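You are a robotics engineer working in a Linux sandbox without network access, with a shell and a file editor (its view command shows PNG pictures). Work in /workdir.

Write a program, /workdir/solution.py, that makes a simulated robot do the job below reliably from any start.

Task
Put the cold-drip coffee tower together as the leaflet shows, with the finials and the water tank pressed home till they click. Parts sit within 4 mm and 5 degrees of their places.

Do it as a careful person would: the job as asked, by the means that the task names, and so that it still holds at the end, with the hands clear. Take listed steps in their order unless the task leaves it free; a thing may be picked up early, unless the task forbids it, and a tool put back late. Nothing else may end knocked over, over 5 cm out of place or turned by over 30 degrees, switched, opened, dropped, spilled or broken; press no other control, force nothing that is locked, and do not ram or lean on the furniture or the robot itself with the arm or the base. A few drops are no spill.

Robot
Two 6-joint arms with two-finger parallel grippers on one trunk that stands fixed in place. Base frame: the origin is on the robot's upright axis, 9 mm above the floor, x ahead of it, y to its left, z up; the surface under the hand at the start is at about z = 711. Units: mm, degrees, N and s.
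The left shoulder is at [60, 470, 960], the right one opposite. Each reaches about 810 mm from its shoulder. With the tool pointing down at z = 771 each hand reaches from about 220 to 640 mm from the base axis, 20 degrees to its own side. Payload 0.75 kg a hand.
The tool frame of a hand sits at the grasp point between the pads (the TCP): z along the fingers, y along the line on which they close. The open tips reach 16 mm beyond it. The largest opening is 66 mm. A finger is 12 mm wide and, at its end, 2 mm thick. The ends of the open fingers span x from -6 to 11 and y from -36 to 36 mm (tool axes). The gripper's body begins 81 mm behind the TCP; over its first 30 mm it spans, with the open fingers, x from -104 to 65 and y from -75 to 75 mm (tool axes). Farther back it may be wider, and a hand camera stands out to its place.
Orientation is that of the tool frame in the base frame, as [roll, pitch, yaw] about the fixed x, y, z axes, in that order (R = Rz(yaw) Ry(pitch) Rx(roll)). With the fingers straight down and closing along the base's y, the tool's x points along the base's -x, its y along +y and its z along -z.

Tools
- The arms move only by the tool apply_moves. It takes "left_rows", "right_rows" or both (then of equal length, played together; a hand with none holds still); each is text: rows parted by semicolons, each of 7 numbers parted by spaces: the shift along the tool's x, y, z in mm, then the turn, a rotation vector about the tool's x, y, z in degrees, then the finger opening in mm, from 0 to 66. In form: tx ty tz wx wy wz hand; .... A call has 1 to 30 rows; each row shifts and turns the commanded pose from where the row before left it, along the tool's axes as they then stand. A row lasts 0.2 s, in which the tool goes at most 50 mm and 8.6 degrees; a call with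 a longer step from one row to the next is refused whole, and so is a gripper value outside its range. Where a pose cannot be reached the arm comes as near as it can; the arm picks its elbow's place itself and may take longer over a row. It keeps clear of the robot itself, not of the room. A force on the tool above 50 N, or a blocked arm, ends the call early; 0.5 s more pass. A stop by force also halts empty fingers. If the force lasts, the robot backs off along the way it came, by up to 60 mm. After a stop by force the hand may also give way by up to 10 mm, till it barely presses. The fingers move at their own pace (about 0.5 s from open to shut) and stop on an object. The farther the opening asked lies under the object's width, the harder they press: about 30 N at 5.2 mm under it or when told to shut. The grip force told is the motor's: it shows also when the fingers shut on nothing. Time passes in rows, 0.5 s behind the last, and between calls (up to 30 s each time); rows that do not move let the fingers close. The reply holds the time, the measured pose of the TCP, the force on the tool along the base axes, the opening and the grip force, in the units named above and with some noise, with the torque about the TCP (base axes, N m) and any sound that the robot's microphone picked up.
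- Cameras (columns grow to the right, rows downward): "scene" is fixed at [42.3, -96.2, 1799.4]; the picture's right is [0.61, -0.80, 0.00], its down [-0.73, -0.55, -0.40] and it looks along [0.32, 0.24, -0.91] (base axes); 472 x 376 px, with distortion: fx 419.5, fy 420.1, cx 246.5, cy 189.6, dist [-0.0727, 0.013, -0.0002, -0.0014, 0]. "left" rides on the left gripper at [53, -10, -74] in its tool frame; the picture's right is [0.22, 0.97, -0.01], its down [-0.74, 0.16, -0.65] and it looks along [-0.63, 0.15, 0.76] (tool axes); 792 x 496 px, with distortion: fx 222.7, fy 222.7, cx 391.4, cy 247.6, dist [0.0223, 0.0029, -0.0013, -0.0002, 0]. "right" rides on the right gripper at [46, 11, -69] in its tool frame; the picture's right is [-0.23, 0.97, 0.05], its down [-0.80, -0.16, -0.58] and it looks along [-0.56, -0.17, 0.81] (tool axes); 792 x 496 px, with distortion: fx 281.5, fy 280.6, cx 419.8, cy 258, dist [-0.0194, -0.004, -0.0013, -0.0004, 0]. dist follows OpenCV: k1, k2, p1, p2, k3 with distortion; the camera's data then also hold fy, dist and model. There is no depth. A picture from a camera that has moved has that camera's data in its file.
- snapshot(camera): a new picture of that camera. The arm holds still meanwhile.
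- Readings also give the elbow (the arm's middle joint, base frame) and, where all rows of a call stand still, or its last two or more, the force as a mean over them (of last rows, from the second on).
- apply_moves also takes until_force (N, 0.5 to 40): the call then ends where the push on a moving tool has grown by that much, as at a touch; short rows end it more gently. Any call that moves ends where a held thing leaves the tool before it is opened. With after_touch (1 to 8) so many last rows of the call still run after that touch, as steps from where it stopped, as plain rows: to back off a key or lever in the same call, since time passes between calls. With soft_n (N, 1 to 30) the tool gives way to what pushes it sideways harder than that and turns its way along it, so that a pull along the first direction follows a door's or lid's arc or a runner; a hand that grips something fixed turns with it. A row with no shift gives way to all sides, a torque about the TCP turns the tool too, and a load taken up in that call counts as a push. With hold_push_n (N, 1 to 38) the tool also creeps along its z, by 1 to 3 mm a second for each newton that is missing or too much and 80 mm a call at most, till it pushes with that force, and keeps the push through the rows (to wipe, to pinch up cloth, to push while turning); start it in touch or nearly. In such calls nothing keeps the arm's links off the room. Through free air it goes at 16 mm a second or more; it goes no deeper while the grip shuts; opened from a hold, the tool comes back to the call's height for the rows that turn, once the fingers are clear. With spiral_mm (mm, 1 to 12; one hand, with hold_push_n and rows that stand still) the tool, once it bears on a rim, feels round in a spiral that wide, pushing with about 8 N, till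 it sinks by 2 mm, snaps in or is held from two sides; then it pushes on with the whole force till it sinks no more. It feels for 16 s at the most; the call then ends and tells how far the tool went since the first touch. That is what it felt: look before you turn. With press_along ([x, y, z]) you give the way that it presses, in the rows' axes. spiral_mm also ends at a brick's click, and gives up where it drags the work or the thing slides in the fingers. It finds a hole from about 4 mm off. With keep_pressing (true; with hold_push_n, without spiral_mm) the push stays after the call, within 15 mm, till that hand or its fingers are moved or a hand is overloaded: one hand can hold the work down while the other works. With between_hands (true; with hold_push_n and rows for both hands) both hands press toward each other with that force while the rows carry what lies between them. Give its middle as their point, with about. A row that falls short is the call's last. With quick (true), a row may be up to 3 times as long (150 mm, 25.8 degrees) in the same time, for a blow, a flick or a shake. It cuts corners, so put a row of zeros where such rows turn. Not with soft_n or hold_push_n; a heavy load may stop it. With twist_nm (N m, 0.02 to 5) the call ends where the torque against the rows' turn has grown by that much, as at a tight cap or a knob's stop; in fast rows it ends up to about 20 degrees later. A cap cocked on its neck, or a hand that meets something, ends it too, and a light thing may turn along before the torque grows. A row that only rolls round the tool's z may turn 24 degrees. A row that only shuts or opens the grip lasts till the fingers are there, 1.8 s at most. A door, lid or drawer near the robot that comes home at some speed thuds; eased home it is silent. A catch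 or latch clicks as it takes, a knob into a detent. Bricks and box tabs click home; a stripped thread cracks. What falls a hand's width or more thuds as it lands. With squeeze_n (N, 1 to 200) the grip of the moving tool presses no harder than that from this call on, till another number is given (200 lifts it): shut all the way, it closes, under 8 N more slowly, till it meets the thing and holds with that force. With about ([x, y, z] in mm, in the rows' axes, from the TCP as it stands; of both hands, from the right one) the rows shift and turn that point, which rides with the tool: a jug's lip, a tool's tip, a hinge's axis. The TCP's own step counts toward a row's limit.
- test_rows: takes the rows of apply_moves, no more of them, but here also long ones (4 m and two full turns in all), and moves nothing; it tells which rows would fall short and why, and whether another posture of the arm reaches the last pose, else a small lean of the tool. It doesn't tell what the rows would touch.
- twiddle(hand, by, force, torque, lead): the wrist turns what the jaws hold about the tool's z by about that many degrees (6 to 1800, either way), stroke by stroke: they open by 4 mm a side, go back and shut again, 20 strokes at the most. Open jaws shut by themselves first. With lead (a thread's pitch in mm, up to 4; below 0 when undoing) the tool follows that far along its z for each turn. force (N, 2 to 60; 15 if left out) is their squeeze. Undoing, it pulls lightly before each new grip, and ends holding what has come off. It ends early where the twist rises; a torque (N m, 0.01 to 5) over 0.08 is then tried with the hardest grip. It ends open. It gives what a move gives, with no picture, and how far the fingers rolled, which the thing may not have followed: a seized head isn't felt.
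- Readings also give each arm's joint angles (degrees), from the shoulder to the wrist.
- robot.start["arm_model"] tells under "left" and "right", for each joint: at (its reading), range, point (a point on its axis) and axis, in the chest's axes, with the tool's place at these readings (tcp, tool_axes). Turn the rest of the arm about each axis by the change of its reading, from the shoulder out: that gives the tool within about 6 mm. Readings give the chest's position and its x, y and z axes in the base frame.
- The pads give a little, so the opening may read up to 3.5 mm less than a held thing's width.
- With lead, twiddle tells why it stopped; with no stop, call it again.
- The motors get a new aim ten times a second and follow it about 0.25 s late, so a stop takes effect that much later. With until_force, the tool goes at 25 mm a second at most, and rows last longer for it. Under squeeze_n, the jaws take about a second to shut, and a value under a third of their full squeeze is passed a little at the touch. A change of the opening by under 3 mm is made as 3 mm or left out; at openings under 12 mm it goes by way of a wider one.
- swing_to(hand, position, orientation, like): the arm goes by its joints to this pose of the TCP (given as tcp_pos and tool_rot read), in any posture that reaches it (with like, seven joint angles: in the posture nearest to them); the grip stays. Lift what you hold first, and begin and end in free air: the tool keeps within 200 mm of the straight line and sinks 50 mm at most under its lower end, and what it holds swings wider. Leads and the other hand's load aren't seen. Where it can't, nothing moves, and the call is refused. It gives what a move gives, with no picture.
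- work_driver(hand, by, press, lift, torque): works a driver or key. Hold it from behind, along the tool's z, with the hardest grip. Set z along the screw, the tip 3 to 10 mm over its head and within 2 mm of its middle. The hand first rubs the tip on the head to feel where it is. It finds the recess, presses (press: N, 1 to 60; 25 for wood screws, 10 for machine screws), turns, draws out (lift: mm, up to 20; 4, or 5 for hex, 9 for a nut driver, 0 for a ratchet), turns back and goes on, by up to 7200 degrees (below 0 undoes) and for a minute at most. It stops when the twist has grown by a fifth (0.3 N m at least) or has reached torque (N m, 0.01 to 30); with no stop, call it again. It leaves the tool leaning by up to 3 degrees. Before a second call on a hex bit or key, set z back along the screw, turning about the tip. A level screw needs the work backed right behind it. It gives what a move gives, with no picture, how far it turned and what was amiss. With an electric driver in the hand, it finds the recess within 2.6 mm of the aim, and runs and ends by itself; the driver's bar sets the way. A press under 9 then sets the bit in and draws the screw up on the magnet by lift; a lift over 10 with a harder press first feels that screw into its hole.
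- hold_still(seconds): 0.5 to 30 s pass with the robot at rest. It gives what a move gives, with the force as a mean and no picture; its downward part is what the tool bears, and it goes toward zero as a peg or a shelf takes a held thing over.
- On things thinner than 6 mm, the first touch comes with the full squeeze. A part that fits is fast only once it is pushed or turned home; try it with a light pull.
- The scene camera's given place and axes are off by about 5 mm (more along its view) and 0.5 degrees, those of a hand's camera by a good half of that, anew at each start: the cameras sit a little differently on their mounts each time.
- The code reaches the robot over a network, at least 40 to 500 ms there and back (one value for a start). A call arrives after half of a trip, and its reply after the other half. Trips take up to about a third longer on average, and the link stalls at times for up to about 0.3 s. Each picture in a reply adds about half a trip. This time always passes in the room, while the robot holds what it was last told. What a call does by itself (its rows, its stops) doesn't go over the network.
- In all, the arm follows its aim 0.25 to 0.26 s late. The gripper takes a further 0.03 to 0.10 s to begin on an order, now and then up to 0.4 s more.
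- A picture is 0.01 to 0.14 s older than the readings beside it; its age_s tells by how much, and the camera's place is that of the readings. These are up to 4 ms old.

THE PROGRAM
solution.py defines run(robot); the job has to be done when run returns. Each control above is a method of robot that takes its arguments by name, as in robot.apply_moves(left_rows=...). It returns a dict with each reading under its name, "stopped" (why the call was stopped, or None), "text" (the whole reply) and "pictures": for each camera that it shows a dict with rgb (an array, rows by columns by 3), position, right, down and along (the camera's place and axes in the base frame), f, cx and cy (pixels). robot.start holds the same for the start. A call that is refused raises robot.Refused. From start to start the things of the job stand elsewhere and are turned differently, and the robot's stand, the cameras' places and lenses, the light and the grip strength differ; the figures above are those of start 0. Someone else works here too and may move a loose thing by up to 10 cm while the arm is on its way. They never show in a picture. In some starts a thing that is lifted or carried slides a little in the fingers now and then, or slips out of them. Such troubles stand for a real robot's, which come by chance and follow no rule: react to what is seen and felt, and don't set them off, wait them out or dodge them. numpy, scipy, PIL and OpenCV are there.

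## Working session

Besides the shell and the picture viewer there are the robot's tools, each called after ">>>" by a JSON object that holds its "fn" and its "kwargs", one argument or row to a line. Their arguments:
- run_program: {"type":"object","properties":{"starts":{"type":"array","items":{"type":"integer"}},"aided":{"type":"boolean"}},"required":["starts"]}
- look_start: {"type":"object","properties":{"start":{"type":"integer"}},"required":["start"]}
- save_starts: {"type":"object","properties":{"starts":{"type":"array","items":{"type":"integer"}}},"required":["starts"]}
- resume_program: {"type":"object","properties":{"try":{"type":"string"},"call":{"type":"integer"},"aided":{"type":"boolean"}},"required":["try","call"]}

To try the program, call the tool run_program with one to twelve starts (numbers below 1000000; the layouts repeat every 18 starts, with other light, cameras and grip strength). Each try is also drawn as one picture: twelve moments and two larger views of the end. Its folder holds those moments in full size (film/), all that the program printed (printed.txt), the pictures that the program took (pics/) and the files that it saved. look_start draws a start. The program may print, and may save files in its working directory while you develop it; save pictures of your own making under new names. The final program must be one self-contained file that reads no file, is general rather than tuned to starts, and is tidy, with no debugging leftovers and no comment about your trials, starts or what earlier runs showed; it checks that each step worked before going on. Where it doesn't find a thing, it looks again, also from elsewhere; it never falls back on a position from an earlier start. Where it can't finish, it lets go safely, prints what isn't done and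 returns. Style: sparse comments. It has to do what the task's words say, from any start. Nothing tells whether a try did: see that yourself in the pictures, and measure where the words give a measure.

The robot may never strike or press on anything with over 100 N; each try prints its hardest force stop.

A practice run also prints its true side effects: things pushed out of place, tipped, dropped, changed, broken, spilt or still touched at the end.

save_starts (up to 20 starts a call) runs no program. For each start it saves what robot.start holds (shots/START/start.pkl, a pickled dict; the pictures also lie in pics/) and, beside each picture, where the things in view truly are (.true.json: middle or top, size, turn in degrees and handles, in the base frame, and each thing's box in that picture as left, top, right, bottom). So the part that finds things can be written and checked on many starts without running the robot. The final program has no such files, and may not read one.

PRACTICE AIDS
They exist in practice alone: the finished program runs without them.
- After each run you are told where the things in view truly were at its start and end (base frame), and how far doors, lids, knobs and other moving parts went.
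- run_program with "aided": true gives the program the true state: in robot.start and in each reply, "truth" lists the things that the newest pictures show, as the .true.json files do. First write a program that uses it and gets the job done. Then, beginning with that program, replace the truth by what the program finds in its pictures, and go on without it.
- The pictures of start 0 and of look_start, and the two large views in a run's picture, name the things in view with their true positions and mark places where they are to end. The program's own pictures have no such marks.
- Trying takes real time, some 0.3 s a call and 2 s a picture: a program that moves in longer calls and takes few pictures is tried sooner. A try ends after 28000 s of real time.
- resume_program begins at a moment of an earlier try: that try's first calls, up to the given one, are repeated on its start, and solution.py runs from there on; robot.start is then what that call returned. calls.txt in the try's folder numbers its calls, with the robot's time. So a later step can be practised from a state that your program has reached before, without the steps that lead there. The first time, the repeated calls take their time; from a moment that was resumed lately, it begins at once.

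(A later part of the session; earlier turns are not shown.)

```bash
cd /workdir; sed -n 1,330p src/h_job.py
```

```text
# ---------------------------------------------------------------- looking and moving

# Hand poses that together see the whole mat, for the right arm: (bearing, distance, tilt, roll, swerve).
SURVEY = [(0, 280, -15, 0, 0), (-20, 220, -15, -50, 0), (-20, 340, -15, -80, 0), (-20, 460, -15, -80, 0),
          (0, 460, -15, -80, 0), (15, 470, 0, 0, 0), (50, 460, 15, -40, 0), (40, 220, 15, -40, 0), (50, 280, 15, -40, 0),
          (60, 400, -15, 40, 0), (62, 400, 35, 20, -25), (44, 410, 35, 60, 25)]

# How much of a part's outline usually matches edges, where that isn't 0.6; and the share of it that counts as seen.
USUAL_MATCH = {"coaster": 0.5, "beaker": 0.38, "cup": 0.4, "finial": 0.42, "valve": 0.45, "tank": 0.27}
LEAST_MATCH = 0.5


def log(*a):
    pass


def shown(pose, goal):
    return (gap(goal, pose) / [1, 1, 1, DEG, DEG, DEG]).round(1)


class Lost(Exception):
    """Raised with a thing that is not where it should be."""


def spread_over(world):
    """Places on the table between the things that lie on it."""
    cells = grid((215, 800), (-800, 800), 15).reshape(-1, 3)
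    middles = [world.cloud(thing).mean(0)[:2] for thing in world.things]
    return cells[Delaunay(middles).find_simplex(cells[:, :2]) >= 0]


class Rig:
    """The two arms with their cameras, and what they know of the table."""

    def __init__(self, robot):
        self.robot = robot
        self.arms = {side: Arm(robot, side) for side in HANDS}
        self.world = World(self.arms)
        self.rng = np.random.default_rng(0)
        self.base = self.region = self.mat = None

    def tower(self):
        return [thing for thing in self.world.things if thing.built]

    def missing(self):
        return list((Counter(ORDER + list(FIXTURES)) - Counter(thing.kind for thing in self.world.things)).elements())

    def held(self, side):
        return next((thing for thing in self.world.things if thing.hand == side), None)

    def load(self, side):
        thing = self.held(side)
        return thing and (thing.shape, self.world.local(thing))

    def look(self, side):
        reply = self.robot.snapshot(camera=side)
        self.arms[side].listen(reply)
        return self.world.view(side, reply["pictures"][side])

    def survey(self):
        views = []
        for arm in self.arms.values():
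            arm.swing(HOME)
        for side, arm in self.arms.items():
            sign = DEG if side == "right" else -DEG
            for angle, distance, tilt, roll, swerve in SURVEY:
                at = SHOULDER[side] + rot_z(sign * angle)[:, 0] * distance - 5 * UP
                arm.swing(joints(side, frame(tool_rot(sign * (angle + swerve), tilt * DEG, sign * roll), at)))
                arm.rest()
                views.append(self.look(side))
            arm.swing(HOME)
        self.take_in(views)

    def take_in(self, views):
        world = self.world
        if len(calibrate(world, views, self.rng)) < 2:
            raise Trouble("the base is not in sight")
        self.base = world.things[0]
        self.base.built = True
        y = world.pose(self.base)[1, 3]
        self.region = (170, 800), (y - 610, y + 610)
        self.take_stock([kind for kind in ORDER if kind != "tank"], views, self.region, 0.3, False)
        world.fit(views, world.things)
        self.take_stock(FIXTURES, views, self.region, 0.25, False)
        for least, any_way in ((0.25, False), (0.25, True), (0.2, True)):
            self.take_stock(self.missing(), views, self.region, least, any_way)
        world.fit(views, [thing for thing in world.things if thing.kind in SHAPES])
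        world.commit()
        self.mat = spread_over(world)
        log("missing", self.missing(), "scale", world.scale, "table", world.table)

    def take_stock(self, kinds, views, region, least, any_way):
        world, found = self.world, []
        for view in views:
            view.claimed[:] = 0
        for thing in world.things:
            claim(world, thing, views)
        for kind, pose in identify(world, kinds, views, region, self.rng, least, any_way):
            found.append(world.add(kind))
            settle(world, found[-1], pose)
            claim(world, found[-1], views)
        return found

    def match(self, views, group, others, cov):
        """Fits a group of things from where they should be, and from where a search puts them if that is much better."""
        world = self.world

        def fit():
            for view in views:
                view.slack = np.zeros(6)
            found = world.fit(views, group + others)
            shares, counts = np.array([found[thing] for thing in group]).T
            return shares / [USUAL_MATCH.get(thing.kind, 0.6) for thing in group] @ counts / max(counts.sum(), 20)

        start = world.x
        quality, kept = fit(), (world.x, world.posterior)
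        if quality < 0.85:
            world.x = start
            world.search(views, group, cov, self.rng)
            searched = fit()
            log("    searched %.2f %.2f" % (quality, searched))
            if searched > quality + 0.1:
                return searched
            world.x, world.posterior = kept
        return quality

    def observe(self, views, thing, tower=()):
        """Refines the belief from new pictures, if they show the thing about where it should be."""
        world, tower = self.world, [part for part in tower if part is not thing]
        standing = self.match(views, tower, [], world.cov) if tower else 1
        if standing < LEAST_MATCH:
            log("  obs tower %.2f BAD" % standing)
            world.revert()
            raise Lost(self.base)
        quality = self.match(views, [thing], tower, world.posterior if tower else world.cov)
        log("  obs %s %.2f tower %.2f" % (thing.kind, quality, standing), "BAD" * bool(quality < LEAST_MATCH))
        if quality < LEAST_MATCH:
            world.revert()
            return False
        world.commit()
        return True

    def strays(self, views):
        """The things that these views should show clearly, and don't."""
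        things = [thing for thing in self.world.things
                  if not (thing.hand or thing.vouched or thing.built and thing is not self.base)]
        found = self.world.support(views, things, 3)
        log("   near", *["%s %.2f/%d" % (t.kind, s / c, c) for t, s, c in zip(things, *found) if c > 20 and s < 0.3 * c])
        return [thing for thing, support, count in zip(things, *found)
                if count > 15 + thing.shape.extent / 2 and support < 0.14 * count]

    def confirm(self, thing, side):
        """Checks that a loose part and its neighbours still lie where they were, and measures the part afresh."""
        world, views = self.world, [self.look(side)]
        world.loosen(thing.index, doubt(2.5, 0.3, 0.3, 3) if lies_flat(thing, world.pose(thing)) else doubt(2.5, 1.5, 2, 4))
        for stray in self.strays(views) if self.observe(views, thing) else [thing]:
            raise Lost(stray)

    def searches(self, middle):
        """Looks round a place, then farther and farther off. Yields the views, their region and the least likeness."""
        views, (x, y) = [], middle[:2]
        ring = [(x - 90, y), (x + 60, y + 110), (x + 60, y - 110)]
        everywhere = grid((300, 700), self.region[1], 240).reshape(-1, 3)[:, :2]
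        for reach, least, spots in ((150, 0.33, [(x, y)]), (240, 0.28, ring), (1500, 0.22, everywhere)):
            for spot, side in itertools.product(spots, HANDS):
                if norm(spot - SHOULDER[side][:2]) < 800 and self.watch(side, np.r_[spot, self.world.table], steep=60):
                    self.arms[side].rest()
                    views.append(self.look(side))
            yield views, np.clip([(x - reach, x + reach), (y - reach, y + reach)], *np.array(self.region).T[..., None]), least

    def seek(self, kind, middle):
        """Finds a thing that is missing, and with it any others that prove to have moved."""
        world = self.world
        for views, region, least in self.searches(middle):
            strays = [thing for thing in self.strays(views) if not thing.built]
            world.things = [thing for thing in world.things if thing not in strays]
            found = self.take_stock([kind] + [thing.kind for thing in strays], views, region, least, True)
            for thing in found + strays:
                thing.vouched = True
                log("  found" if thing in found else "  stray", thing.kind, world.pose(thing)[:3, 3], world.pose(thing)[2, 2].round(2))
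                if thing in found and thing.kind in SHAPES:
                    self.observe(views, thing)
                elif thing in strays and thing.kind != kind and thing.kind in self.missing():
                    world.things.append(thing)
            if any(thing.kind == kind for thing in found):
                return True
            if kind in FIXTURES:
                break
        return False

    def seek_tower(self):
        world, tower = self.world, self.tower()
        for views, region, least in self.searches(world.pose(self.base)[:3, 3]):
            rest = world.things = [thing for thing in world.things if not thing.built]
            found = self.take_stock(["base"], views, region, least, False)
            world.things = tower + [thing for thing in rest if thing not in found]
            if found:
                old, fits = world.pose(self.base), []
                for angle in np.radians(np.arange(-60, 60, 3)):
                    pose = frame(rot_z(angle) @ old[:3, :3], np.r_[world.pose(found[0])[:2, 3], old[2, 3]])
                    world.carry(tower, pose @ inverse(world.pose(self.base)))
                    fits.append((world.support(views, tower, 1.5)[0].sum(), angle, pose))
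                world.carry(tower, max(fits)[2] @ inverse(world.pose(self.base)))
                world.jolt(tower, doubt(3, 0.1, 0.02, 3))
                log("  found tower", world.pose(self.base)[:3, 3], max(fits)[1] / DEG)
                if self.match(views, tower, [], world.cov) > LEAST_MATCH:
                    world.commit()
                    self.base.vouched = True
                    return
                world.revert()
        raise Trouble("the tower is nowhere in sight")

    def travel(self, side, goal):
        """Swings an arm to a posture, round whatever is in the way."""
        arm, world, barred = self.arms[side], self.world, []
        room = Room(world, side, other_arm=[self.arms[other(side)].q])
        while np.abs(goal - arm.q).max() > 4 * DEG:
            if len(barred) > 3:
                raise Trouble("the %s arm is blocked" % side)
            world.loosen(ARM_STATES[side][:9], [0.06 * DEG] * 6 + [0.5] * 3)
            for q in room.route(arm.q, goal, arm.width, self.load(side), barred, self.rng):
                arm.swing(q)
                self.feel(self.held(side))
                if np.abs(q - arm.q).max() > 4 * DEG:
                    log("  swing STOP", arm.stopped, (q - arm.q) / DEG)
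                    barred.append(q)
                    break

    def feel(self, thing):
        """Checks by the grip's width that a part is between the fingers."""
        if thing and abs(self.arms[thing.grasp.side].width - thing.grasp.width + 0.5) > 5:
            log("  WIDTH", self.arms[thing.grasp.side].width)
            raise Lost(thing)

    def watch(self, side, target, planned=(), steep=30):
        q = viewpoint(self.world, side, target, [self.arms[other(side)].q, *planned], steep, self.load(side))
        if q is not None:
            with contextlib.suppress(Trouble):
                self.travel(side, q)
                return True
        return False

    def glide(self, side, goal, step):
        """Takes the tool to a pose, easing out; on a way down it is over the goal before it arrives."""
        arm, world = self.arms[side], self.world
        start, path = world.tool(side), [arm.q]
        move = gap(start, goal)
        count = int(norm(move * [1, 1, 1, 150, 150, 150]) / step * 1.4) + 1
        haste = np.array([1.4, 1.4, 1, 1.4, 1.4, 1.4])
        for share in np.sin(np.arange(1, count + 1) / count * np.pi / 2) ** 1.3:
            path.append(world.joints(side, nudged(start, move * np.minimum(1, share * haste)), path[-1]))
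        arm.follow(path[1:], keep=0.9)
        log("    glide", shown(world.tool(side), goal), arm.force, arm.stopped or "")

    def inch(self, side, wanted, way, stride, firm=False):
        """Steps along a way, correcting what is off it, till the wanted shift is made or something resists."""
        arm, pushes, owed = self.arms[side], [1.0], 0.0
        while wanted() @ way > 0.7 and len(pushes) < 40:
            ahead = wanted() @ way
            step, off = min(ahead + 0.3, np.clip(ahead / 2, 2.2, stride)), wanted() - ahead * way
            arm.shift(step * way + off * max(0, 1 - 0.7 * firm / (norm(off) + 1e-6)))
            owed = 0.7 * max(owed, 0) + step - ahead + wanted() @ way
            rise = -arm.force @ way - np.median(pushes)
            pushes.append(-arm.force @ way)
            log("      inch", wanted().round(1), "step %.1f owed %.1f" % (step, owed), arm.force, arm.stopped or "")
            if arm.stopped or owed > 4 + firm or (rise > 3 + 3 * firm and owed > 0.8 and len(pushes) > 2):
                return False
        return True


# ---------------------------------------------------------------- the job

# Where each part goes: (what carries it, height of its foot on that, how deep it slides in or on).
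SEATS = {"coaster": ("base", 21.8, 3), "beaker": ("coaster", 12, 0), "long post": ("base", 6.8, 15.3),
         "filter shelf": ("base", 127.7, 32.5), "cup": ("filter shelf", -8, 18), "sieve": ("cup", 22, 44),
         "spreader": ("cup", 60.3, 6), "short post": ("long post", 131.2, 22), "valve shelf": ("base", 226.4, 22),
         "finial": ("short post", 98, 12), "valve": ("valve shelf", -16, 26), "tank": ("valve", 33.5, 14),
         "lid": ("tank", 82, 5)}
CLICKS = ("finial", "tank")
ATTEMPTS, PECKS, HARDEST_PUSH = 10, 8, 38

Seat = namedtuple("Seat", "host offset depth")


def facing(thing, pose, like):
    """The one of a part's equivalent poses that is turned most like another."""
    rot = pose[:3, :3].T @ like[:3, :3]
    angle = np.arctan2(rot[1, 0] - rot[0, 1], rot[0, 0] + rot[1, 1])
    return pose @ frame(rot_z(angle if thing.kind in GRIPS else angle - wrap(angle, 2 * np.pi / 3)))


class Builder(Rig):
    def seat_pose(self, seat):
        if not seat.host:
            return seat.offset
        spin = rot_z(bearing(self.world.pose(self.base)[:3, 0]))
        return frame(spin, apply(self.world.pose(seat.host), seat.offset * self.world.scale))

    def offset(self, thing, seat):
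        pose = self.world.pose(thing)
        return gap(facing(thing, self.seat_pose(seat), pose), pose)

    def sits(self, thing, seat, within):
        off = self.offset(thing, seat)
        return max(norm(off[:2]), off[2], norm(off[3:]) / (1.4 * DEG)) < within

    def choose(self, kind):
        """The loose part of a kind that is nearest to the base, and the free seat farthest from its side."""
        world = self.world
        host, height, depth = SEATS[kind]
        offsets = CORNERS if kind == "long post" else [np.zeros(3)]
        seats = [Seat(thing, offset + height * UP, depth * world.scale) for thing in world.all(host) for offset in offsets]
        seats = [seat for seat in seats
                 if all(norm(self.offset(thing, seat)[:2]) > 20 for thing in world.all(kind) if thing.built)]
        thing = min((thing for thing in world.all(kind) if not thing.built),
                    key=lambda thing: (not thing.hand, norm(gap(world.pose(thing), world.pose(self.base))[:2])))
        shoulder = SHOULDER[thing.hand or HANDS[bool(world.pose(thing)[1, 3] < 0)]]
        return thing, max(seats, key=lambda seat: norm(self.seat_pose(seat)[:3, 3] - shoulder))

    def sight(self, thing, eyes, slide, tower=()):
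        """Measures how a part sits in the hand, allowing for it to have slid and turned between the fingertips."""
        self.feel(thing)
        views = [self.look(eye) for eye in eyes]
        for shift, tilt in ((slide, 2.5 * slide), (4, 10), (4, 20)):
            self.world.jolt([thing], np.r_[shift, slide / 3, shift, np.radians([tilt / 3, tilt, tilt / 3])], 10 * UP)
            if self.observe(views, thing, tower):
                log("  in hand", shown(self.world.local(thing), inverse(thing.grasp.pose)))
                return
```

```bash
cd /workdir; sed -n 331,640p src/h_job.py
```

```text
        raise Lost(thing)

    def pick(self, thing, grasp, station):
        world, side, arm = self.world, grasp.side, self.arms[grasp.side]

        def tool():
            return facing(thing, world.pose(thing), station.pose @ inverse(grasp.pose)) @ grasp.pose

        def wanted():
            return gap(world.tool(side), tool())[:3]

        self.travel(other(side), HOME)
        self.travel(side, world.joints(side, station.above, station.q))
        arm.rest()
        self.confirm(thing, side)
        arm.opening = span(grasp.width)
        back, lift = station.slide, gap(station.pose, station.above)[:3]
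        clear = world.cloud(thing)[:, 2].max() + 22 - tool()[2, 3]
        self.glide(side, shifted(tool(), back + min(clear, lift[2]) * UP), 10)
        self.confirm(thing, side)
        if not back.any() and wanted()[2] < -25:
            self.glide(side, shifted(tool(), 10 * UP), 6)
        if not self.inch(side, lambda: wanted() + back, -UP, 6) and wanted()[2] < -3:
            thing.failed.append(grasp)
            self.glide(side, station.above, 9)
            return
        if back.any():
            self.inch(side, wanted, -unit(back), 6, firm=True)
        local = inverse(world.tool(side)) @ tool() @ inverse(grasp.pose)
        arm.grip(0)
        log("  grip %.1f of %.1f" % (arm.width, grasp.width), shown(local, inverse(grasp.pose)))
        self.feel(thing)
        local[1, 3] -= apply(local @ grasp.pose, 10 * UP)[1]
        world.put(thing, local, np.full(6, 1e-3), hand=side)
        start = world.tool(side)
        if norm(back) > 20:
            self.glide(side, shifted(start, back + 6 * UP), 5)
        self.glide(side, shifted(start, lift), 9)
        self.sight(thing, [side], 1.5)

    def clicked(self):
        return any(sound in arm.heard for arm in self.arms.values() for sound in ("snap", "click"))

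    def press(self, thing, seat):
        """Bears down harder and harder, holding the tool's line, till the part clicks; takes a new grip if it doesn't."""
        world, side, arm = self.world, thing.hand, self.arms[thing.hand]
        line = world.tool(side)
        for again in range(3):
            if again:
                arm.grip(span(thing.grasp.width))
                self.glide(side, shifted(line, 6 * UP), 4)
                self.inch(side, lambda: gap(world.tool(side), line)[:3], -UP, 3)
                arm.grip(0)
            for _ in range(18):
                if self.clicked() or arm.force[2] > HARDEST_PUSH:
                    break
                arm.bear_down(4.5, gap(world.tool(side), line) * [0.7, 0.7, 0, 0.7, 0.7, 0.7])
                log("      press", shown(world.tool(side), line), arm.force, arm.width, arm.heard, arm.stopped or "")
                if arm.stopped or self.offset(thing, seat)[2] < -6:
                    break
            arm.relax()
            if self.clicked():
                thing.clicked = True
                return

    def insert(self, thing, station, seat, eyes):
        """Lowers a held part into its seat, drawing back and looking afresh whenever it meets a rim."""
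        world, side, arm = self.world, thing.hand, self.arms[thing.hand]
        tower = self.tower() if seat.host else []
        for each in self.arms.values():
            each.heard = ""
        for peck in range(PECKS):
            goal = facing(thing, self.seat_pose(seat), station.pose @ world.local(thing))
            height = np.clip(self.offset(thing, seat)[2], 0, seat.depth) + 8
            self.glide(side, shifted(goal, height * UP) @ inverse(world.local(thing)), 8)
            self.sight(thing, eyes, 0.6 if peck else 0.3, tower)
            if norm(self.offset(thing, seat)[3:]) > 1.2 * DEG:
                self.glide(side, shifted(goal, (height - 1) * UP) @ inverse(world.local(thing)), 4)
            probe = self.rng.normal(size=3) * [1, 1, 0] * min(0.25 * peck, 0.9) * bool(seat.depth)
            entered = self.inch(side, lambda: probe + max(seat.depth - 4, 0) * UP - self.offset(thing, seat)[:3], -UP, 2.5)
            if not (entered and self.inch(side, lambda: -self.offset(thing, seat)[:3], -UP, 6, firm=True)):
                arm.relax()
            world.jolt(self.tower(), doubt(0.5, 0.05, 0.02, 0.3))
            self.feel(thing)
            log("  at", peck, shown(world.pose(thing), goal))
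            if self.offset(thing, seat)[2] < max(3 + 0.3 * peck, seat.depth / 2):
                if not seat.host:
                    return True
                if thing.kind in CLICKS:
                    self.press(thing, seat)
                    return True
                self.sight(thing, eyes, 0.3, tower)
                log("  seen at", self.offset(thing, seat) / [1, 1, 1, DEG, DEG, DEG])
                if self.sits(thing, seat, 1.8 + 0.25 * peck) or (seat.depth > 9 and self.offset(thing, seat)[2] < 3 + 2 * peck):
                    return True
        return False

    def place(self, thing, station, seat):
        world, grasp, side, arm = self.world, thing.grasp, thing.hand, self.arms[thing.hand]
        self.travel(other(side), HOME)
        self.travel(side, world.joints(side, station.above, station.q))
        mouth = self.seat_pose(seat)[:3, 3] + seat.depth * UP
        eyes = HANDS if seat.host and self.watch(other(side), mouth, [station.q]) else [side]
        arm.rest()
        for part in self.tower():
            world.loosen(part.index, doubt(0.3, 0.1, 0.15, 0.1))
        self.sight(thing, eyes, 1.5, self.tower() if seat.host else [])
        if not self.insert(thing, station, seat, eyes):
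            thing.failed.append(grasp)
            self.glide(side, station.above, 9)
            return
        pose, lift = world.pose(thing), gap(station.pose, station.above)[:3]
        arm.grip(span(grasp.width))
        world.put(thing, pose, doubt(1.5, 2, 1.5, 1), on=seat.host)
        away = shifted(world.tool(side), station.slide)
        if station.slide.any():
            self.glide(side, shifted(away, 2 * UP), 5)
        self.glide(side, shifted(away, lift), 9)
        arm.grip(WIDEST)
        if seat.host:
            seen = self.observe([self.look(eye) for eye in eyes], thing, self.tower())
            log("  end", self.offset(thing, seat) / [1, 1, 1, DEG, DEG, DEG])
            thing.built = thing.clicked or (seen and self.sits(thing, seat, 5 if thing.kind in CLICKS else 3))

    def move(self, thing, seat):
        """Takes a part to its seat or to a spot from which it can get there; with no seat, out of the way."""
        def plan():
            planner = Planner(self.world, thing, self.mat)
            return planner.plan(self.seat_pose(seat), seat.depth, self.rng) if seat else planner.park()

        if not thing.hand:
            option, _ = plan()
            log(thing.kind.upper(), option.grasp.side, "lean %d" % round(arccos(-option.grasp.pose[2, 2]) / DEG), "up" * int(option.grasp.pose[2, 0] > 0.01), "cost %.1f" % option.cost)
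            thing.grasp = option.grasp
            self.pick(thing, option.grasp, option.stations[0])
        if thing.hand:
            option, spot = plan()
            if spot is not None:
                log("  RELAY", spot[:3, 3], spot[2, 2])
            self.place(thing, option.stations[-1], seat if spot is None else Seat(None, spot, 0))

    def in_the_way(self, thing):
        """The loose neighbour that keeps the hands off a part, if there is one."""
        world, blocker = self.world, None
        bound = 0 if thing.hand else Planner(world, thing, self.mat).effort() - 2 * DETOUR
        for near in world.things if bound > 0 else []:
            if near.kind in SHAPES and not near.built and 0 < norm(gap(world.pose(near), world.pose(thing))[:2]) < 200:
                effort = Planner(world, thing, self.mat, near).effort()
                if effort < bound and Planner(world, near, self.mat).effort() < WORST:
                    blocker, bound = near, effort
        return blocker

    def hemmed_in(self):
        """Builds the tower in thought, and returns a part that it would put out of easy reach, if there is one."""
        trial = copy.deepcopy(self, {id(self.robot): None})
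        for kind in ORDER[:min([ORDER.index(kind) for kind in self.missing() if kind in ORDER] + [len(ORDER)])]:
            thing, seat = trial.choose(kind)
            real = self.world.things[trial.world.things.index(thing)]
            now, later = (Planner(world, part, self.mat).effort() for world, part in ((self.world, real), (trial.world, thing)))
            if later > now + 2 * DETOUR:
                return real
            trial.world.put(thing, trial.seat_pose(seat), doubt(1, 1, 1, 1))
            thing.built = True
        return None

    def clear_site(self):
        for thing in itertools.islice(iter(self.hemmed_in, None), ATTEMPTS):
            try:
                self.move(thing, None)
            except Lost as lost:
                self.recover(*lost.args)

    def withdraw(self, side):
        """Raises a hand till it is free."""
        arm, world = self.arms[side], self.world
        room, tool = Room(world, side), world.tool(side)
        for rise in range(0, 200, 20):
            if room.clearance(world.joints(side, shifted(tool, rise * UP), arm.q), arm.width, self.load(side)) > 22:
                break
        if rise:
            self.glide(side, shifted(tool, rise * UP), 9)

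    def seek_in_hand(self, thing):
        """Finds how a part sits that has slid or turned far between the fingers."""
        world, side, tips = self.world, thing.hand, frame(None, 10 * UP)
        eyes = HANDS if self.watch(other(side), world.cloud(thing).mean(0), steep=20) else [side]
        self.arms[side].rest()
        views, tool, best = [self.look(eye) for eye in eyes], world.tool(side), [world.local(thing)]
        for blur, shift, tilt in ((5, 14, 0.3), (3, 4, 0.08), (1.5, 1.2, 0.025)):
            poses = np.array([tool @ tips @ frame(rot_y(tilt * t), [shift * x, 0, shift * z]) @ inverse(tips) @ local
                              for local, (x, z, t) in zip(itertools.cycle(best), self.rng.normal(size=(4000, 3)))])
            best = inverse(tool) @ poses[np.argsort(-rate(world, thing.shape, poses[:, :3, :3], poses[:, :3, 3], views, blur))[:30]]
        world.put(thing, best[0], doubt(1.5, 1.5, 2, 2), hand=side)
        thing.grasp = thing.grasp._replace(width=self.arms[side].width + 0.5)
        log("  refound", shown(world.local(thing), inverse(thing.grasp.pose)))
        self.observe(views, thing)

    def recover(self, thing):
        """Finds a thing again that was moved or has slipped, keeping high over all the places where it may be."""
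        world = self.world
        middle, height = world.cloud(thing).mean(0), np.ptp(world.cloud(thing)[:, 2])
        log("  LOST", thing.kind, middle, thing.hand, self.arms["left"].heard, self.arms["right"].heard)
        if thing.hand and self.arms[thing.hand].width > 4:
            self.seek_in_hand(thing)
            self.withdraw(thing.hand)
            return
        if thing.built:
            height = max(world.cloud(part)[:, 2].max() for part in self.tower()) - world.table
        else:
            world.things.remove(thing)
        area = grid((-200, 201), (-200, 201), 20).reshape(-1, 3)
        world.shunned = [area[norm(area) < 90 + thing.shape.radius] + np.r_[middle[:2], world.table + height]]
        try:
            for side, arm in self.arms.items():
                if not arm.opening and not self.held(side):
                    arm.grip(arm.width + 12)
                self.withdraw(side)
                if 0 < arm.opening < WIDEST:
                    arm.grip(WIDEST)
            if thing.built:
                self.seek_tower()
            elif not self.seek(thing.kind, middle) and thing.kind in FIXTURES:
                thing.vouched = True
                world.things.append(thing)
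        except Lost as lost:
            self.recover(*lost.args)
        finally:
            world.shunned = []

    def advance(self, kind):
        """Makes the next move toward getting a part of this kind into the tower."""
        thing, seat = self.choose(kind)
        mover = self.held("left") or self.held("right") or self.in_the_way(thing) or thing
        regrasp = mover.hand and any(grasp is mover.grasp for grasp in mover.failed)
        try:
            self.move(mover, seat if mover is thing and not regrasp else None)
        except Trouble as trouble:
            log("  TROUBLE", trouble)
            raise Lost(mover) from trouble

    def add_part(self, kind):
        done = len(self.tower())
        for _ in range(ATTEMPTS):
            if all(thing.built for thing in self.world.all(kind)) and not self.seek(kind, self.world.pose(self.base)[:3, 3]):
                raise Trouble("the %s is nowhere in sight" % kind)
            try:
                self.advance(kind)
            except Lost as lost:
                self.recover(*lost.args)
            if len(self.tower()) > done:
                return
        raise Trouble("the %s does not go into its place" % kind)

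    def finish(self):
        """Sets down whatever is still held, and takes the hands clear."""
        for side, arm in self.arms.items():
            with contextlib.suppress(Trouble, Lost, self.robot.Refused):
                if self.held(side):
                    self.withdraw(side)
                    self.move(self.held(side), None)
            with contextlib.suppress(Trouble, Lost, self.robot.Refused):
                thing = self.held(side)
                if thing:
                    self.inch(side, lambda: (self.world.table - self.world.cloud(thing)[:, 2].min()) * UP, -UP, 8)
                    self.world.things.remove(thing)
                if arm.opening < WIDEST:
                    arm.grip(span(arm.width))
                self.withdraw(side)
                self.travel(side, HOME)

    def undone(self):
        loose = Counter(ORDER) - Counter(thing.kind for thing in self.tower())
        return (["a %s is not in place" % kind for kind in loose.elements()]
                + ["a %s has not clicked" % thing.kind for thing in self.tower() if thing.kind in CLICKS and not thing.clicked])


def run(robot):
    builder = Builder(robot)
    try:
        builder.survey()
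        builder.clear_site()
        for kind in ORDER:
            builder.add_part(kind)
    except (Trouble, robot.Refused) as trouble:
        print("Giving up:", trouble)
    if builder.base:
        builder.finish()
    undone = builder.undone()
    print("Not done: " + "; ".join(undone) if undone else "The tower is complete.")
```

```bash
cd /workdir; cat dev/lib.py dev/rec.py dev/e2.py dev/ev.py dev/map.py dev/tp.py dev/show.py dev/ed.py dev/build.py; df -h . | tail -1; du -sh runs
```

```text
import sys,glob,pickle,json,time,collections
sys.path.insert(0,'/workdir/dev')
for _f in sorted(glob.glob('/workdir/src/*.py')): exec(compile(open(_f).read(),_f,'exec'))
from mont import mont
from plot import plot
np.set_printoptions(precision=2,suppress=True,linewidth=200)
NAME={'tower base':'base','cork coaster':'coaster','coffee beaker':'beaker','long tower post':'long post','short tower post':'short post','filter shelf':'filter shelf','valve shelf':'valve shelf','grounds cup':'cup','steel sieve':'sieve','drip spreader':'spreader','drip valve':'valve','tank lid':'lid','brass finial':'finial','water tank':'tank'}
SC=dict(zip([0,1,2,3,4,5,6,7,8,9,10,11,13,14,15,16,17],np.array([1.034, 0.968, 0.979, 0.983, 0.982, 1.041, 1.034, 1.011, 0.964, 0.914, 0.934, 0.923, 1.032, 0.998, 0.929, 1.043, 0.918])*170/164))
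def vcrop(v,at,half,n=380,axes=None):
    at=np.array(at,float);z=unit(at-v.pose[:3,3]);x=unit(np.cross(z,UP));y=np.cross(z,x)
    if axes is not None: x,y=axes
    g=np.linspace(-half,half,n);uv=v.project(at+g[None,:,None]*x+g[:,None,None]*y).astype('f4')
    im=cv2.remap(np.ascontiguousarray(v.rgb[...,::-1]),uv,None,cv2.INTER_CUBIC)
    e=v.pose[:3,3].copy();nn=np.cross(x,y)
    def to(P):
        d=P-e;Q=e+d*(((at-e)@nn)/(d@nn))[:,None]-at;return (np.c_[Q@x,Q@y]/half+1)*(n-1)/2
    return im,to
def dots(im,uv,col,r=1):
    for p in uv:
        if np.abs(p).max()<1e4: cv2.circle(im,(int(p[0]*16),int(p[1]*16)),int(r*16),col,-1,cv2.LINE_AA,4)
def loadrec(d,pics=True):
    out=[]
    with open(d+'/rec.pkl','rb') as f:
        while 1:
            try: n,k,r=pickle.load(f)
            except Exception: return out
            if pics:
                for p in r['pictures'].values(): p['rgb']=cv2.imdecode(p['rgb'],1)
            out.append((n,k,r))
def loadworld(d,upto=None):
    R=loadrec(d)
    class Ro: start=R[0][2]
    w=World({h:Arm(Ro,h) for h in HANDS});V=[]
    for n,k,r in R[:upto]:
        if 'left_force' in r:
            for a in w.arms.values(): a.read(r)
        elif k.get('camera') in HANDS: V.append(w.view(k['camera'],r['pictures'][k['camera']]))
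    return w,V,R[0][2].get('truth')
def truepose(t,sc):
    n=NAME[t['name']];T=frame(rot_z(t['yaw']*DEG),t['centre'])@frame(None,[0,-15.5*sc*('shelf' in n),-SHAPES[n].height*sc/2]);return n,T
def draw(w,v,things=None,z=1):
    o=Outline(w,v,things or w.things,3);im=cv2.resize(v.rgb[...,::-1],None,fx=z,fy=z,interpolation=cv2.INTER_CUBIC);dots(im,(o.uv+.5)*z-.5,(0,255,0),.7);return im[::-1,::-1].copy()
def loadobs(d):
    out=[]
    with open(d+'/obs.pkl','rb') as f:
        while 1:
            try: out.append(pickle.load(f))
            except Exception: return out
def rebuild(R,o):
    class Ro: start={**R[0][2],'pictures':{h:dict(right=[1,0,0],down=[0,1,0],along=[0,0,1],position=[0,0,0]) for h in HANDS}}
    w=World({h:Arm(Ro,h) for h in HANDS})
    for h in HANDS: w.arms[h].mount=o['mounts'][h]
    w.x=o['x'].copy();w.mean=w.x.copy();w.cov=np.eye(len(w.x))*1e-8
    for k,i,a,h,b in o['things']:
        t=Thing(k,w.shape(k),i);t.anchor,t.hand,t.built=a,h,b;w.things.append(t)
    V=[]
    for side,n,pose,post,slack in o['views']:
        r=next(R[j][2] for j in range(n,-1,-1) if 'left_force' in R[j][2])
        for a in w.arms.values(): a.read(r)
        p=dict(R[n][2]['pictures'][side]);p['rgb']=cv2.imdecode(p['rgb'],1);v=w.view(side,p);v.slack=slack;w.aim(v);V.append(v)
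    return w,V,[w.things[i] for i in o['wanted']]
def loadstate(s):
    st=pickle.load(open('/workdir/runs/'+s.split(':')[0].replace('_','_start')+'/s%s.pkl'%(s+':0').split(':')[1],'rb'));b=Builder.__new__(Builder);b.robot=None;b.arms={}
    for h,d in st['arms'].items(): a=b.arms[h]=Arm.__new__(Arm);vars(a).update(d)
    w=b.world=World(b.arms);w.x,w.mean,w.cov=st['x'],st['mean'],st['cov']
    for d in st['things']: t=Thing(d['kind'],w.shape(d['kind']),d['index']);vars(t).update(d);w.things.append(t)
    b.rng=np.random.default_rng(1);b.base=w.things[0];b.region=st['region'];b.mat=st['mat'];return b


import pickle, time
class Rec:
    """dev only: records calls and replies"""
    def __init__(s, robot):
        s.r=robot;s.start=robot.start;s.Refused=robot.Refused;s.f=open('rec.pkl','wb');s.n=s.tries=0;s.t0=time.time();s.keep('start',{},robot.start)
    def keep(s,name,k,r):
        r=dict(r);r['pictures']={c:{**p,'rgb':cv2.imencode('.png',np.asarray(p['rgb']),[cv2.IMWRITE_PNG_COMPRESSION,1])[1]} for c,p in r.get('pictures',{}).items()}
        pickle.dump((name,k,r),s.f);s.f.flush();s.last=r
    def __getattr__(s,name):
        def f(**k):
            s.tries+=1
            if s.tries>2400 or time.time()-s.t0>4500: raise SystemError('watchdog')
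            r=getattr(s.r,name)(**k);s.n+=1;s.keep(name,k,r);return r
        return f

import traceback,glob
np.set_printoptions(precision=1,suppress=True,linewidth=200)
_L=None;_T=[0]
def log(*a):
    _T[0]=_R.last.get('time_s',_T[0]);print('%d/%d'%(_R.n,_T[0]),*a,file=_L,flush=True)
def save(b,i):
    r=b.robot;b.robot=None
    for a in b.arms.values(): a.robot=None
    sh=[t.shape for t in b.world.things]
    st=dict(x=b.world.x,mean=b.world.mean,cov=b.world.cov,things=[{k:v for k,v in vars(t).items() if k not in('shape','grasp','seat','failed')} for t in b.world.things],arms={h:dict(vars(a)) for h,a in b.arms.items()},region=b.region,mat=b.mat,n=r.n,i=i)
    pickle.dump(st,open('s%d.pkl'%i,'wb'));b.robot=r;log('saved',i)
    for a in b.arms.values(): a.robot=r
def load(robot,f):
    st=pickle.load(open(f,'rb'));b=Builder.__new__(Builder);b.robot=robot;b.arms={}
    for h,d in st['arms'].items(): a=b.arms[h]=Arm.__new__(Arm);vars(a).update(d);a.robot=robot
    w=b.world=World(b.arms);w.x,w.mean,w.cov=st['x'],st['mean'],st['cov']
    for d in st['things']: t=Thing(d['kind'],w.shape(d['kind']),d['index']);vars(t).update(d);w.things.append(t)
    b.rng=np.random.default_rng(1);b.base=w.things[0];b.region=st['region'];b.mat=st['mat'];return b,st['i']
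_obs=Rig.observe
def _observe(self,views,thing,tower=()):
    w=self.world;prior=(w.mean.copy(),w.cov.copy());ok=None
    try: ok=_obs(self,views,thing,tower);return ok
    finally:
        for v in views: w.aim(v)
        pickle.dump(dict(n=_R.n,ok=ok,views=[(v.side,v.n,v.pose,v.postures,v.slack) for v in views],x=w.x.copy(),things=[(t.kind,t.index,t.anchor,t.hand,t.built) for t in w.things],wanted=[w.things.index(thing)],tower=len(tower),prior=prior,mounts={h:a.mount for h,a in self.arms.items()}),_O);_O.flush()
Rig.observe=_observe
_look=Rig.look
def _lk(self,side):
    v=_look(self,side);v.n=_R.n;return v
Rig.look=_lk
def run(robot):
    global _L,_R,_O
    cv2.setNumThreads(1)
    _R=robot=Rec(robot);_L=open('log.txt','w');_O=open('obs.pkl','wb')
    if robot.start.get('time_s',1)>0: b,first=load(robot,open('/workdir/dev/resume.txt').read().strip())
    else: b=Builder(robot);b.survey();b.clear_site();first=0;save(b,0)
    for i,kind in list(enumerate(ORDER))[first:]:
        try: b.add_part(kind)
        except Trouble as t: log('TROUBLE',t);print(i,t);break
        except Exception: log(traceback.format_exc());print(i,'crash');return
        save(b,i+1)
    b.finish();import resource
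    print(b.undone()[:2],'cpu %d mem %d'%(time.process_time(),resource.getrusage(0).ru_maxrss/1e3))
"""ev.py 021 : unusual events of each try"""
import sys,glob,re
for d in sorted(sum((glob.glob('/workdir/runs/'+a.replace('_','_start')+('' if '_' in a else '_*')) for a in sys.argv[1:]),[])):
    out=[];cur=''
    for l in open(d+'/log.txt'):
        m=re.match(r'(\d+)/\d+ +(.*)',l)
        if not m: continue
        n,t=m[1],m[2];e=None
        k=re.match(r'([A-Z ]+) (left|right) lean',t)
        if k: cur=k[1].lower().replace(' post','').replace(' shelf','S')
        if t.startswith('LOST'): e='LOST '+re.match(r'LOST (.*?) \[',t)[1]+('*' if re.search(r'\] (left|right)',t) else '')
        elif re.match(r'at [1-9]',t): e='peck '+cur
        elif t.startswith('TROUBLE'): e='T:'+t[8:].replace('the ','')[:26]
        elif t.startswith('refused'): e='ref'
        elif t.startswith('swing STOP'): e='STOP'
        elif t.startswith('refound'): e='refound'
        elif 'limit' in t: e='FORCE'
        elif t.endswith('True'): e='short'
        if e:
            if out and out[-1][1]==e: out[-1][2]+=1
            else: out.append([n,e,1])
    print(d.split('/')[-1].replace('start',''),' | '.join('%s %s%s'%(n,e,'x%d'%c if c>1 else '') for n,e,c in out[:14]),'...'*(len(out)>14))
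exec(open("/workdir/dev/lib.py").read())
ims=[]
for s in sys.argv[1:]:
    if '_' in s:
        st=pickle.load(open('/workdir/runs/'+s.split(':')[0].replace('_','_start')+'/s%s.pkl'%(s+':0').split(':')[1],'rb'));w=World({});w.x=st['x']
        for d in st['things']: t=Thing(d['kind'],w.shape(d['kind']),d['index']);vars(t).update(d);w.things.append(t)
    else: w=pickle.load(open(f'/tmp/w{s}.pkl','rb')).world
    im=np.zeros((220,420,3),'u1');im[-1]=im[:,-1]=90
    for t in w.things:
        c=w.cloud(t);dots(im,np.c_[210-(c[:,1]-50)/3,270-c[:,0]/3],(0,255,255) if t.kind=='finial' else (0,160,255) if t.kind=='valve' else (160,160,160) if t.kind in SHAPES else (255,100,0),.3)
    ims.append(im)
mont(ims,3,'/workdir/v/a.png',1,sys.argv[1:])
exec(open("/workdir/dev/lib.py").read())
for s in sys.argv[1:]:
    b=loadstate(s) if '_' in s else pickle.load(open(f'/tmp/w{s}.pkl','rb'));w=b.world;out=[];t0=time.time()
    for t in w.things: t.shape=w.shape(t.kind);t.failed=[]
    for th in itertools.islice(iter(b.hemmed_in,None),4):
        o,via=Planner(w,th,b.mat).park();out.append('PARK %s %.0f'%(th.kind,o.cost));settle(w,th,via)
    for kind in ORDER:
        if all(t.built for t in w.all(kind)): out.append(kind+' MISSING');break
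        th,seat=b.choose(kind);txt=kind[:2]+kind[-1]
        bl=b.in_the_way(th)
        if bl: o,via=Planner(w,bl,b.mat).park();out.append('BLOCK %s %.0f'%(bl.kind,o.cost));settle(w,bl,via)
        for k in range(3):
            try: o,via=Planner(w,th,b.mat).plan(b.seat_pose(seat),seat.depth,b.rng)
            except Trouble: txt+=' NOPLAN';break
            txt+=' %s%d%s:%.0f'%(o.grasp.side[0],round(arccos(-o.grasp.pose[2,2])/DEG),'u'*int(o.grasp.pose[2,0]>.01),o.cost)
            if via is None: break
            settle(w,th,via);txt+='>'
        if '>' in txt or 'NO' in txt or o.cost>8 or kind=='tank': out.append(txt)
        w.put(th,b.seat_pose(seat),doubt(1,1,1,1),on=seat.host);th.built=True
    print(s,'%.0fs'%(time.time()-t0),w.pose(w.things[0])[:2,3].round(),' | '.join(out),flush=True)
"""show.py run:n[,n..][:half] ... crops around the wanted thing with outlines"""
exec(open("/workdir/dev/lib.py").read())
ims=[];lab=[]
for a in sys.argv[1:]:
    d,ns,*h=a.split(':');d=glob.glob('/workdir/runs/'+d.replace('_','_start'))[0];R=loadrec(d,False);O=loadobs(d)
    for n in ns.split(','):
        o=min(O,key=lambda o:abs(o['n']-int(n)));w,V,W=rebuild(R,o)
        for v in V[-2:]:
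            t=W[0];half=float(h[0]) if h else t.shape.extent*1.35+10
            if half==0: im=cv2.resize(draw(w,v),(400,250))
            else:
                im,to=vcrop(v,apply(w.pose(t),t.shape.middle*w.scale),abs(half),400);P={u:w.pose(u) for u in w.things}
                for u in w.things if half>0 else []:
                    p=apply(P[u],u.shape.edges(unapply(P[u],v.eye)/w.scale)[0]*w.scale);p=p[~w.hidden(p,v.eye,P)&v.shows(p,v.project(p))];dots(im,to(p),(0,255,0) if u in W else (255,255,0),.5)
            ims.append(im);lab.append('%s %d %s %s'%(a.split(':')[0],o['n'],v.side[0],o['ok']))
mont(ims,min(len(ims),4 if len(ims)!=6 else 3),'/workdir/v/a.png',1 if len(ims)<7 else .85,lab)
def P(f): return f if '/' in f else __import__('glob').glob('/workdir/src/%s_*.py'%f)[0]
def sub(f,a,b):
    f=P(f);s=open(f).read();assert s.count(a)==1,(f,a,s.count(a));open(f,'w').write(s.replace(a,b))
def cut(f,a,b,new):
    f=P(f);s=open(f).read();i=s.index(a);j=s.index(b,i) if b else len(s);open(f,'w').write(s[:i]+new+s[j:])
import glob,sys
def text(extra=()):
    return ''.join(open(f).read() for f in sorted(glob.glob('/workdir/src/*.py'))+list(extra))
if __name__=='__main__':
    open('/workdir/solution.py','w').write(text(sys.argv[1:]))
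/dev/vda        252G  7.5G   74G  10% /
5.5G	runs
```

```bash
cd /workdir/dev; python3 ev.py 021; grep -v -e inch -e glide -e " near" -e press /workdir/runs/021_start22/log.txt | awk -F/ '$1>505' | grep -i -e tank -e lost -e found -e stray -e trouble | head -40
```

```text
021_18 366 LOST cup* | 632 LOST valve shelf* | 838 LOST finial | 933 LOST tank | 1019 refx6 | 1020 STOP | 1021 refx2 
021_21 119 LOST beaker | 207 peck long | 252 ref | 563 LOST short post* | 591 T:no hand can bring short po | 591 LOST short post | 620 T:no hand can bring short po | 620 LOST short post | 627 T:no hand can bring short po | 627 LOST short post | 631 T:no hand can bring short po | 631 LOST short post | 635 T:no hand can bring short po | 635 LOST short post ...
021_22 94 ref | 117 peck coasterx2 | 252 peck long | 524 LOST tank | 695 LOST valve shelf* | 960 ref | 1066 T:no hand can bring tank to  | 1066 LOST tank | 1156 T:no hand can bring tank to  | 1156 LOST tank | 1170 T:no hand can bring tank to  | 1170 LOST tank | 1182 T:no hand can bring tank to  | 1182 LOST tank ...
021_23 432 LOST sieve* | 503 refx2 | 504 STOP | 504 refx2 | 711 LOST finial* | 759 peck finialx7 | 807 STOPx2 | 834 LOST finial | 866 LOST base | 910 peck finialx7 | 961 ref | 1009 peck finialx14 | 1138 T:finial does not go into it 
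021_24 920 ref 
021_25 269 STOP | 307 peck filterS 
021_27 90 refx4 | 91 STOP | 91 refx7 | 91 STOP | 91 refx7 | 91 STOP | 91 refx7 | 91 STOP 
021_28 512 LOST short post* | 537 T:no hand can bring short po | 537 LOST short post | 559 T:no hand can bring short po | 559 LOST short post | 581 T:no hand can bring short po | 581 LOST short post | 603 T:no hand can bring short po | 603 LOST short post | 625 T:no hand can bring short po | 625 LOST short post | 647 T:no hand can bring short po | 647 LOST short post | 669 T:no hand can bring short po ...
524/631   LOST tank [567.1 455.4 758.7] None  
594/633   found tank [576.8 503.6 756.7] 0.0
594/633   obs tank 1.04 tower 1.00 
695/841   LOST valve shelf [ 383.1  113.3 1049. ] left heard: thud 
777/841   found valve shelf [ 323.8 -154.7  728. ] 1.0
960/1172   refused it found no way there; nothing moved [ 28.1   6.4 124.4  16.3  84.4  15. ] [ 50.   36.3  38.2  18.2  70.4 143.9]
1038/1259 TANK left lean 120  cost 16.2
1043/1259   obs tank 0.87 tower 1.00 
1045/1273   obs tank 0.94 tower 1.00 
1049/1281 TANK left lean 120  cost 17.6
1051/1281   obs tank 0.92 tower 1.00 
1053/1286   obs tank 1.04 tower 1.00 
1057/1293 TANK left lean 130  cost 21.5
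1060/1293   obs tank 0.87 tower 1.00 
1062/1298   obs tank 0.71 tower 1.00 
1066/1306   TROUBLE no hand can bring the tank to its place
1066/1306   LOST tank [564.4 458.3 759.9] None  
1135/1309   found tank [582.7 495.9 756.8] 0.0
1135/1309   obs tank 1.06 tower 1.00 
1135/1309 TANK left lean 120  cost 16.0
1140/1309   obs tank 0.94 tower 1.00 
1142/1411   obs tank 0.99 tower 1.00 
1148/1421 TANK left lean 120  cost 17.1
1150/1421   obs tank 1.05 tower 1.00 
1152/1425   obs tank 1.06 tower 1.00 
1156/1433   TROUBLE no hand can bring the tank to its place
1156/1433   LOST tank [569.1 450.4 758.5] None  
1170/1436   found tank [584.2 496.4 756.9] 0.0
1170/1436   obs tank 1.02 tower 1.00 
1170/1436   TROUBLE no hand can bring the tank to its place
1170/1436   LOST tank [568.6 451.2 757.5] None  
1182/1436   found tank [582.9 497.1 756.8] 0.0
1182/1436   obs tank 1.14 tower 1.00 
1182/1436   TROUBLE no hand can bring the tank to its place
1182/1436   LOST tank [568.6 451.6 757.5] None  
1194/1436   found tank [584.7 496.8 756.9] 0.0
1194/1436   obs tank 1.00 tower 1.00 
1194/1436   TROUBLE no hand can bring the tank to its place
1194/1436   LOST tank [569.9 451.  757.5] None  
1206/1436   found tank [584.4 496.7 756.8] 0.0
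```

```bash
cd /workdir/dev; export OMP_NUM_THREADS=1 OPENBLAS_NUM_THREADS=1; python3 map.py 021_22:0 021_22:17 021_21:11 021_28:11 021_23:13 021_18:13; ls /workdir/runs/021_start22 /workdir/runs/021_start22/film
```

```text
/workdir/runs/021_start22:
calls.txt
film
film.png
log.txt
obs.pkl
pics
printed.txt
rec.pkl
s0.pkl
s1.pkl
s10.pkl
s11.pkl
s12.pkl
s13.pkl
s14.pkl
s15.pkl
s16.pkl
s17.pkl
s2.pkl
s3.pkl
s4.pkl
s5.pkl
s6.pkl
s7.pkl
s8.pkl
s9.pkl
solution.py

/workdir/runs/021_start22/film:
00_0s.png
01_47s.png
02_111s.png
03_176s.png
04_243s.png
05_373s.png
06_513s.png
07_743s.png
08_869s.png
09_1071s.png
10_1250s.png
11_1499s.png
```

View /workdir/v/a.png

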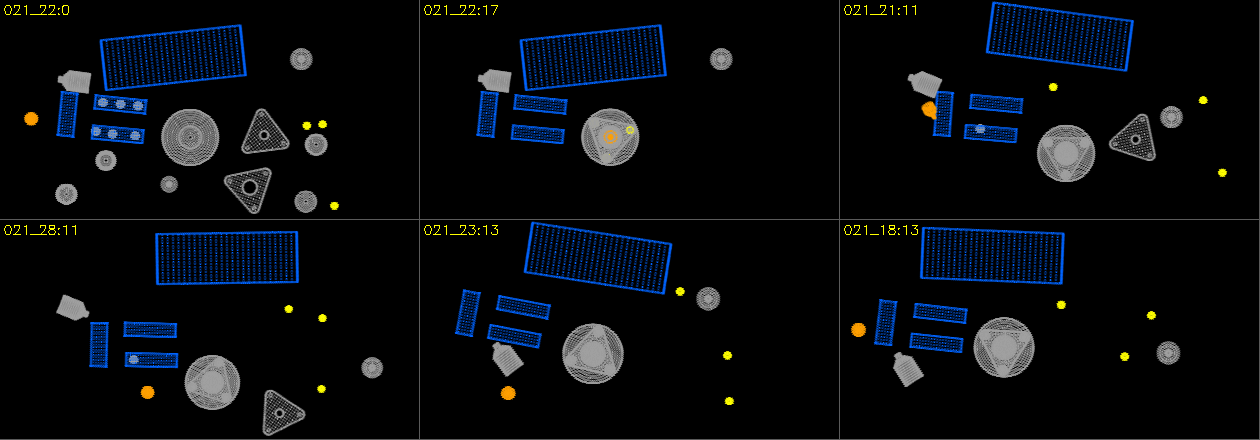

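```bash
cd /workdir/dev; awk -F/ '$1>=1038 && $1<=1066' /workdir/runs/021_start22/log.txt | cut -c1-150
```

```text
1038/1259   obs valve 1.13 tower 0.96 
1038/1259   end [ 0.4 -0.3  0.2 -0.1 -0.5 -0. ]
1038/1259 saved 17
1038/1259 TANK left lean 120  cost 16.2
1043/1259     searched 0.63 0.87
1043/1259   obs tank 0.87 tower 1.00 
1043/1259    near
1044/1273     glide [ 0.1  0.1  0.  -0.1  0.2 -0. ] [ 7.9  1.4 -1.2] 
1045/1273   obs tank 0.94 tower 1.00 
1045/1273    near
1046/1277     glide [-1.2  0.1  0.9 -0.   0.2 -0. ] [-6.4 -0.7  2.3] 
1047/1278       inch [-0.7  0.7 -6.5] step 5.5 owed 1.1 [-5.8 -0.7  1.6] 
1048/1279       inch [-1.4  1.6 -5.1] step 3.3 owed 2.6 [ 0.6 -0.4  5.2] 
1049/1281     glide [ 0.3  1.2 -0.4  0.4 -0.3  0. ] [ 2.7  0.7 -2. ] 
1049/1281 TANK left lean 120  cost 17.6
1051/1281     searched 0.75 0.92
1051/1281   obs tank 0.92 tower 1.00 
1051/1281    near
1052/1286     glide [-0.6 -0.  -0.5 -0.3  0.4 -0.3] [ 7.9  0.6 -1.8] 
1053/1286   obs tank 1.04 tower 1.00 
1053/1286    near
1054/1289     glide [ 0.2 -0.5  1.3 -0.1 -0.1  0.2] [-4.3 -0.9  1.6] 
1055/1290       inch [ 0.4  0.5 -7.2] step 5.7 owed 1.6 [-6.7 -2.3  3.7] 
1056/1291       inch [-0.2  0.9 -6. ] step 3.6 owed 3.5 [-7.6 -3.   5.8] 
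1057/1293     glide [ 0.4  2.5 -3.   0.4 -0.1 -0.1] [-0.4 -0.4 -2. ] 
1057/1293 TANK left lean 130  cost 21.5
1060/1293     searched 0.68 0.87
1060/1293   obs tank 0.87 tower 1.00 
1060/1293    near
1061/1298     glide [ 0.7  0.8  0.7 -0.  -0.2  0.2] [-7.8 -0.8  0.5] 
1062/1298     searched 0.71 0.78
1062/1298   obs tank 0.71 tower 1.00 
1062/1298    near
1063/1302     glide [ 1.8  1.   1.3  0.1 -0.2  0.2] [-2.3 -0.1  2.3] 
1064/1303       inch [-1.  -1.3 -8.1] step 5.6 owed 2.4 [11.4  4.6 11.5] 
1065/1304       inch [-1.1 -1.6 -8.1] step 4.0 owed 5.7 [ 9.6  6.5 13.8] 
1066/1306     glide [-0.8 -0.8 -4.5  0.3 -0.1 -0.5] [ 6.8  1.8 -1.7] 
1066/1306   TROUBLE no hand can bring the tank to its place
1066/1306   LOST tank [564.4 458.3 759.9] None  
```

```bash
cd /workdir/dev; export OMP_NUM_THREADS=1 OPENBLAS_NUM_THREADS=1; python3 show.py 021_22:1043,1045,1053,1062:110 021_22:1043,1045,1053,1062:-110
```

```text
(no output)
```

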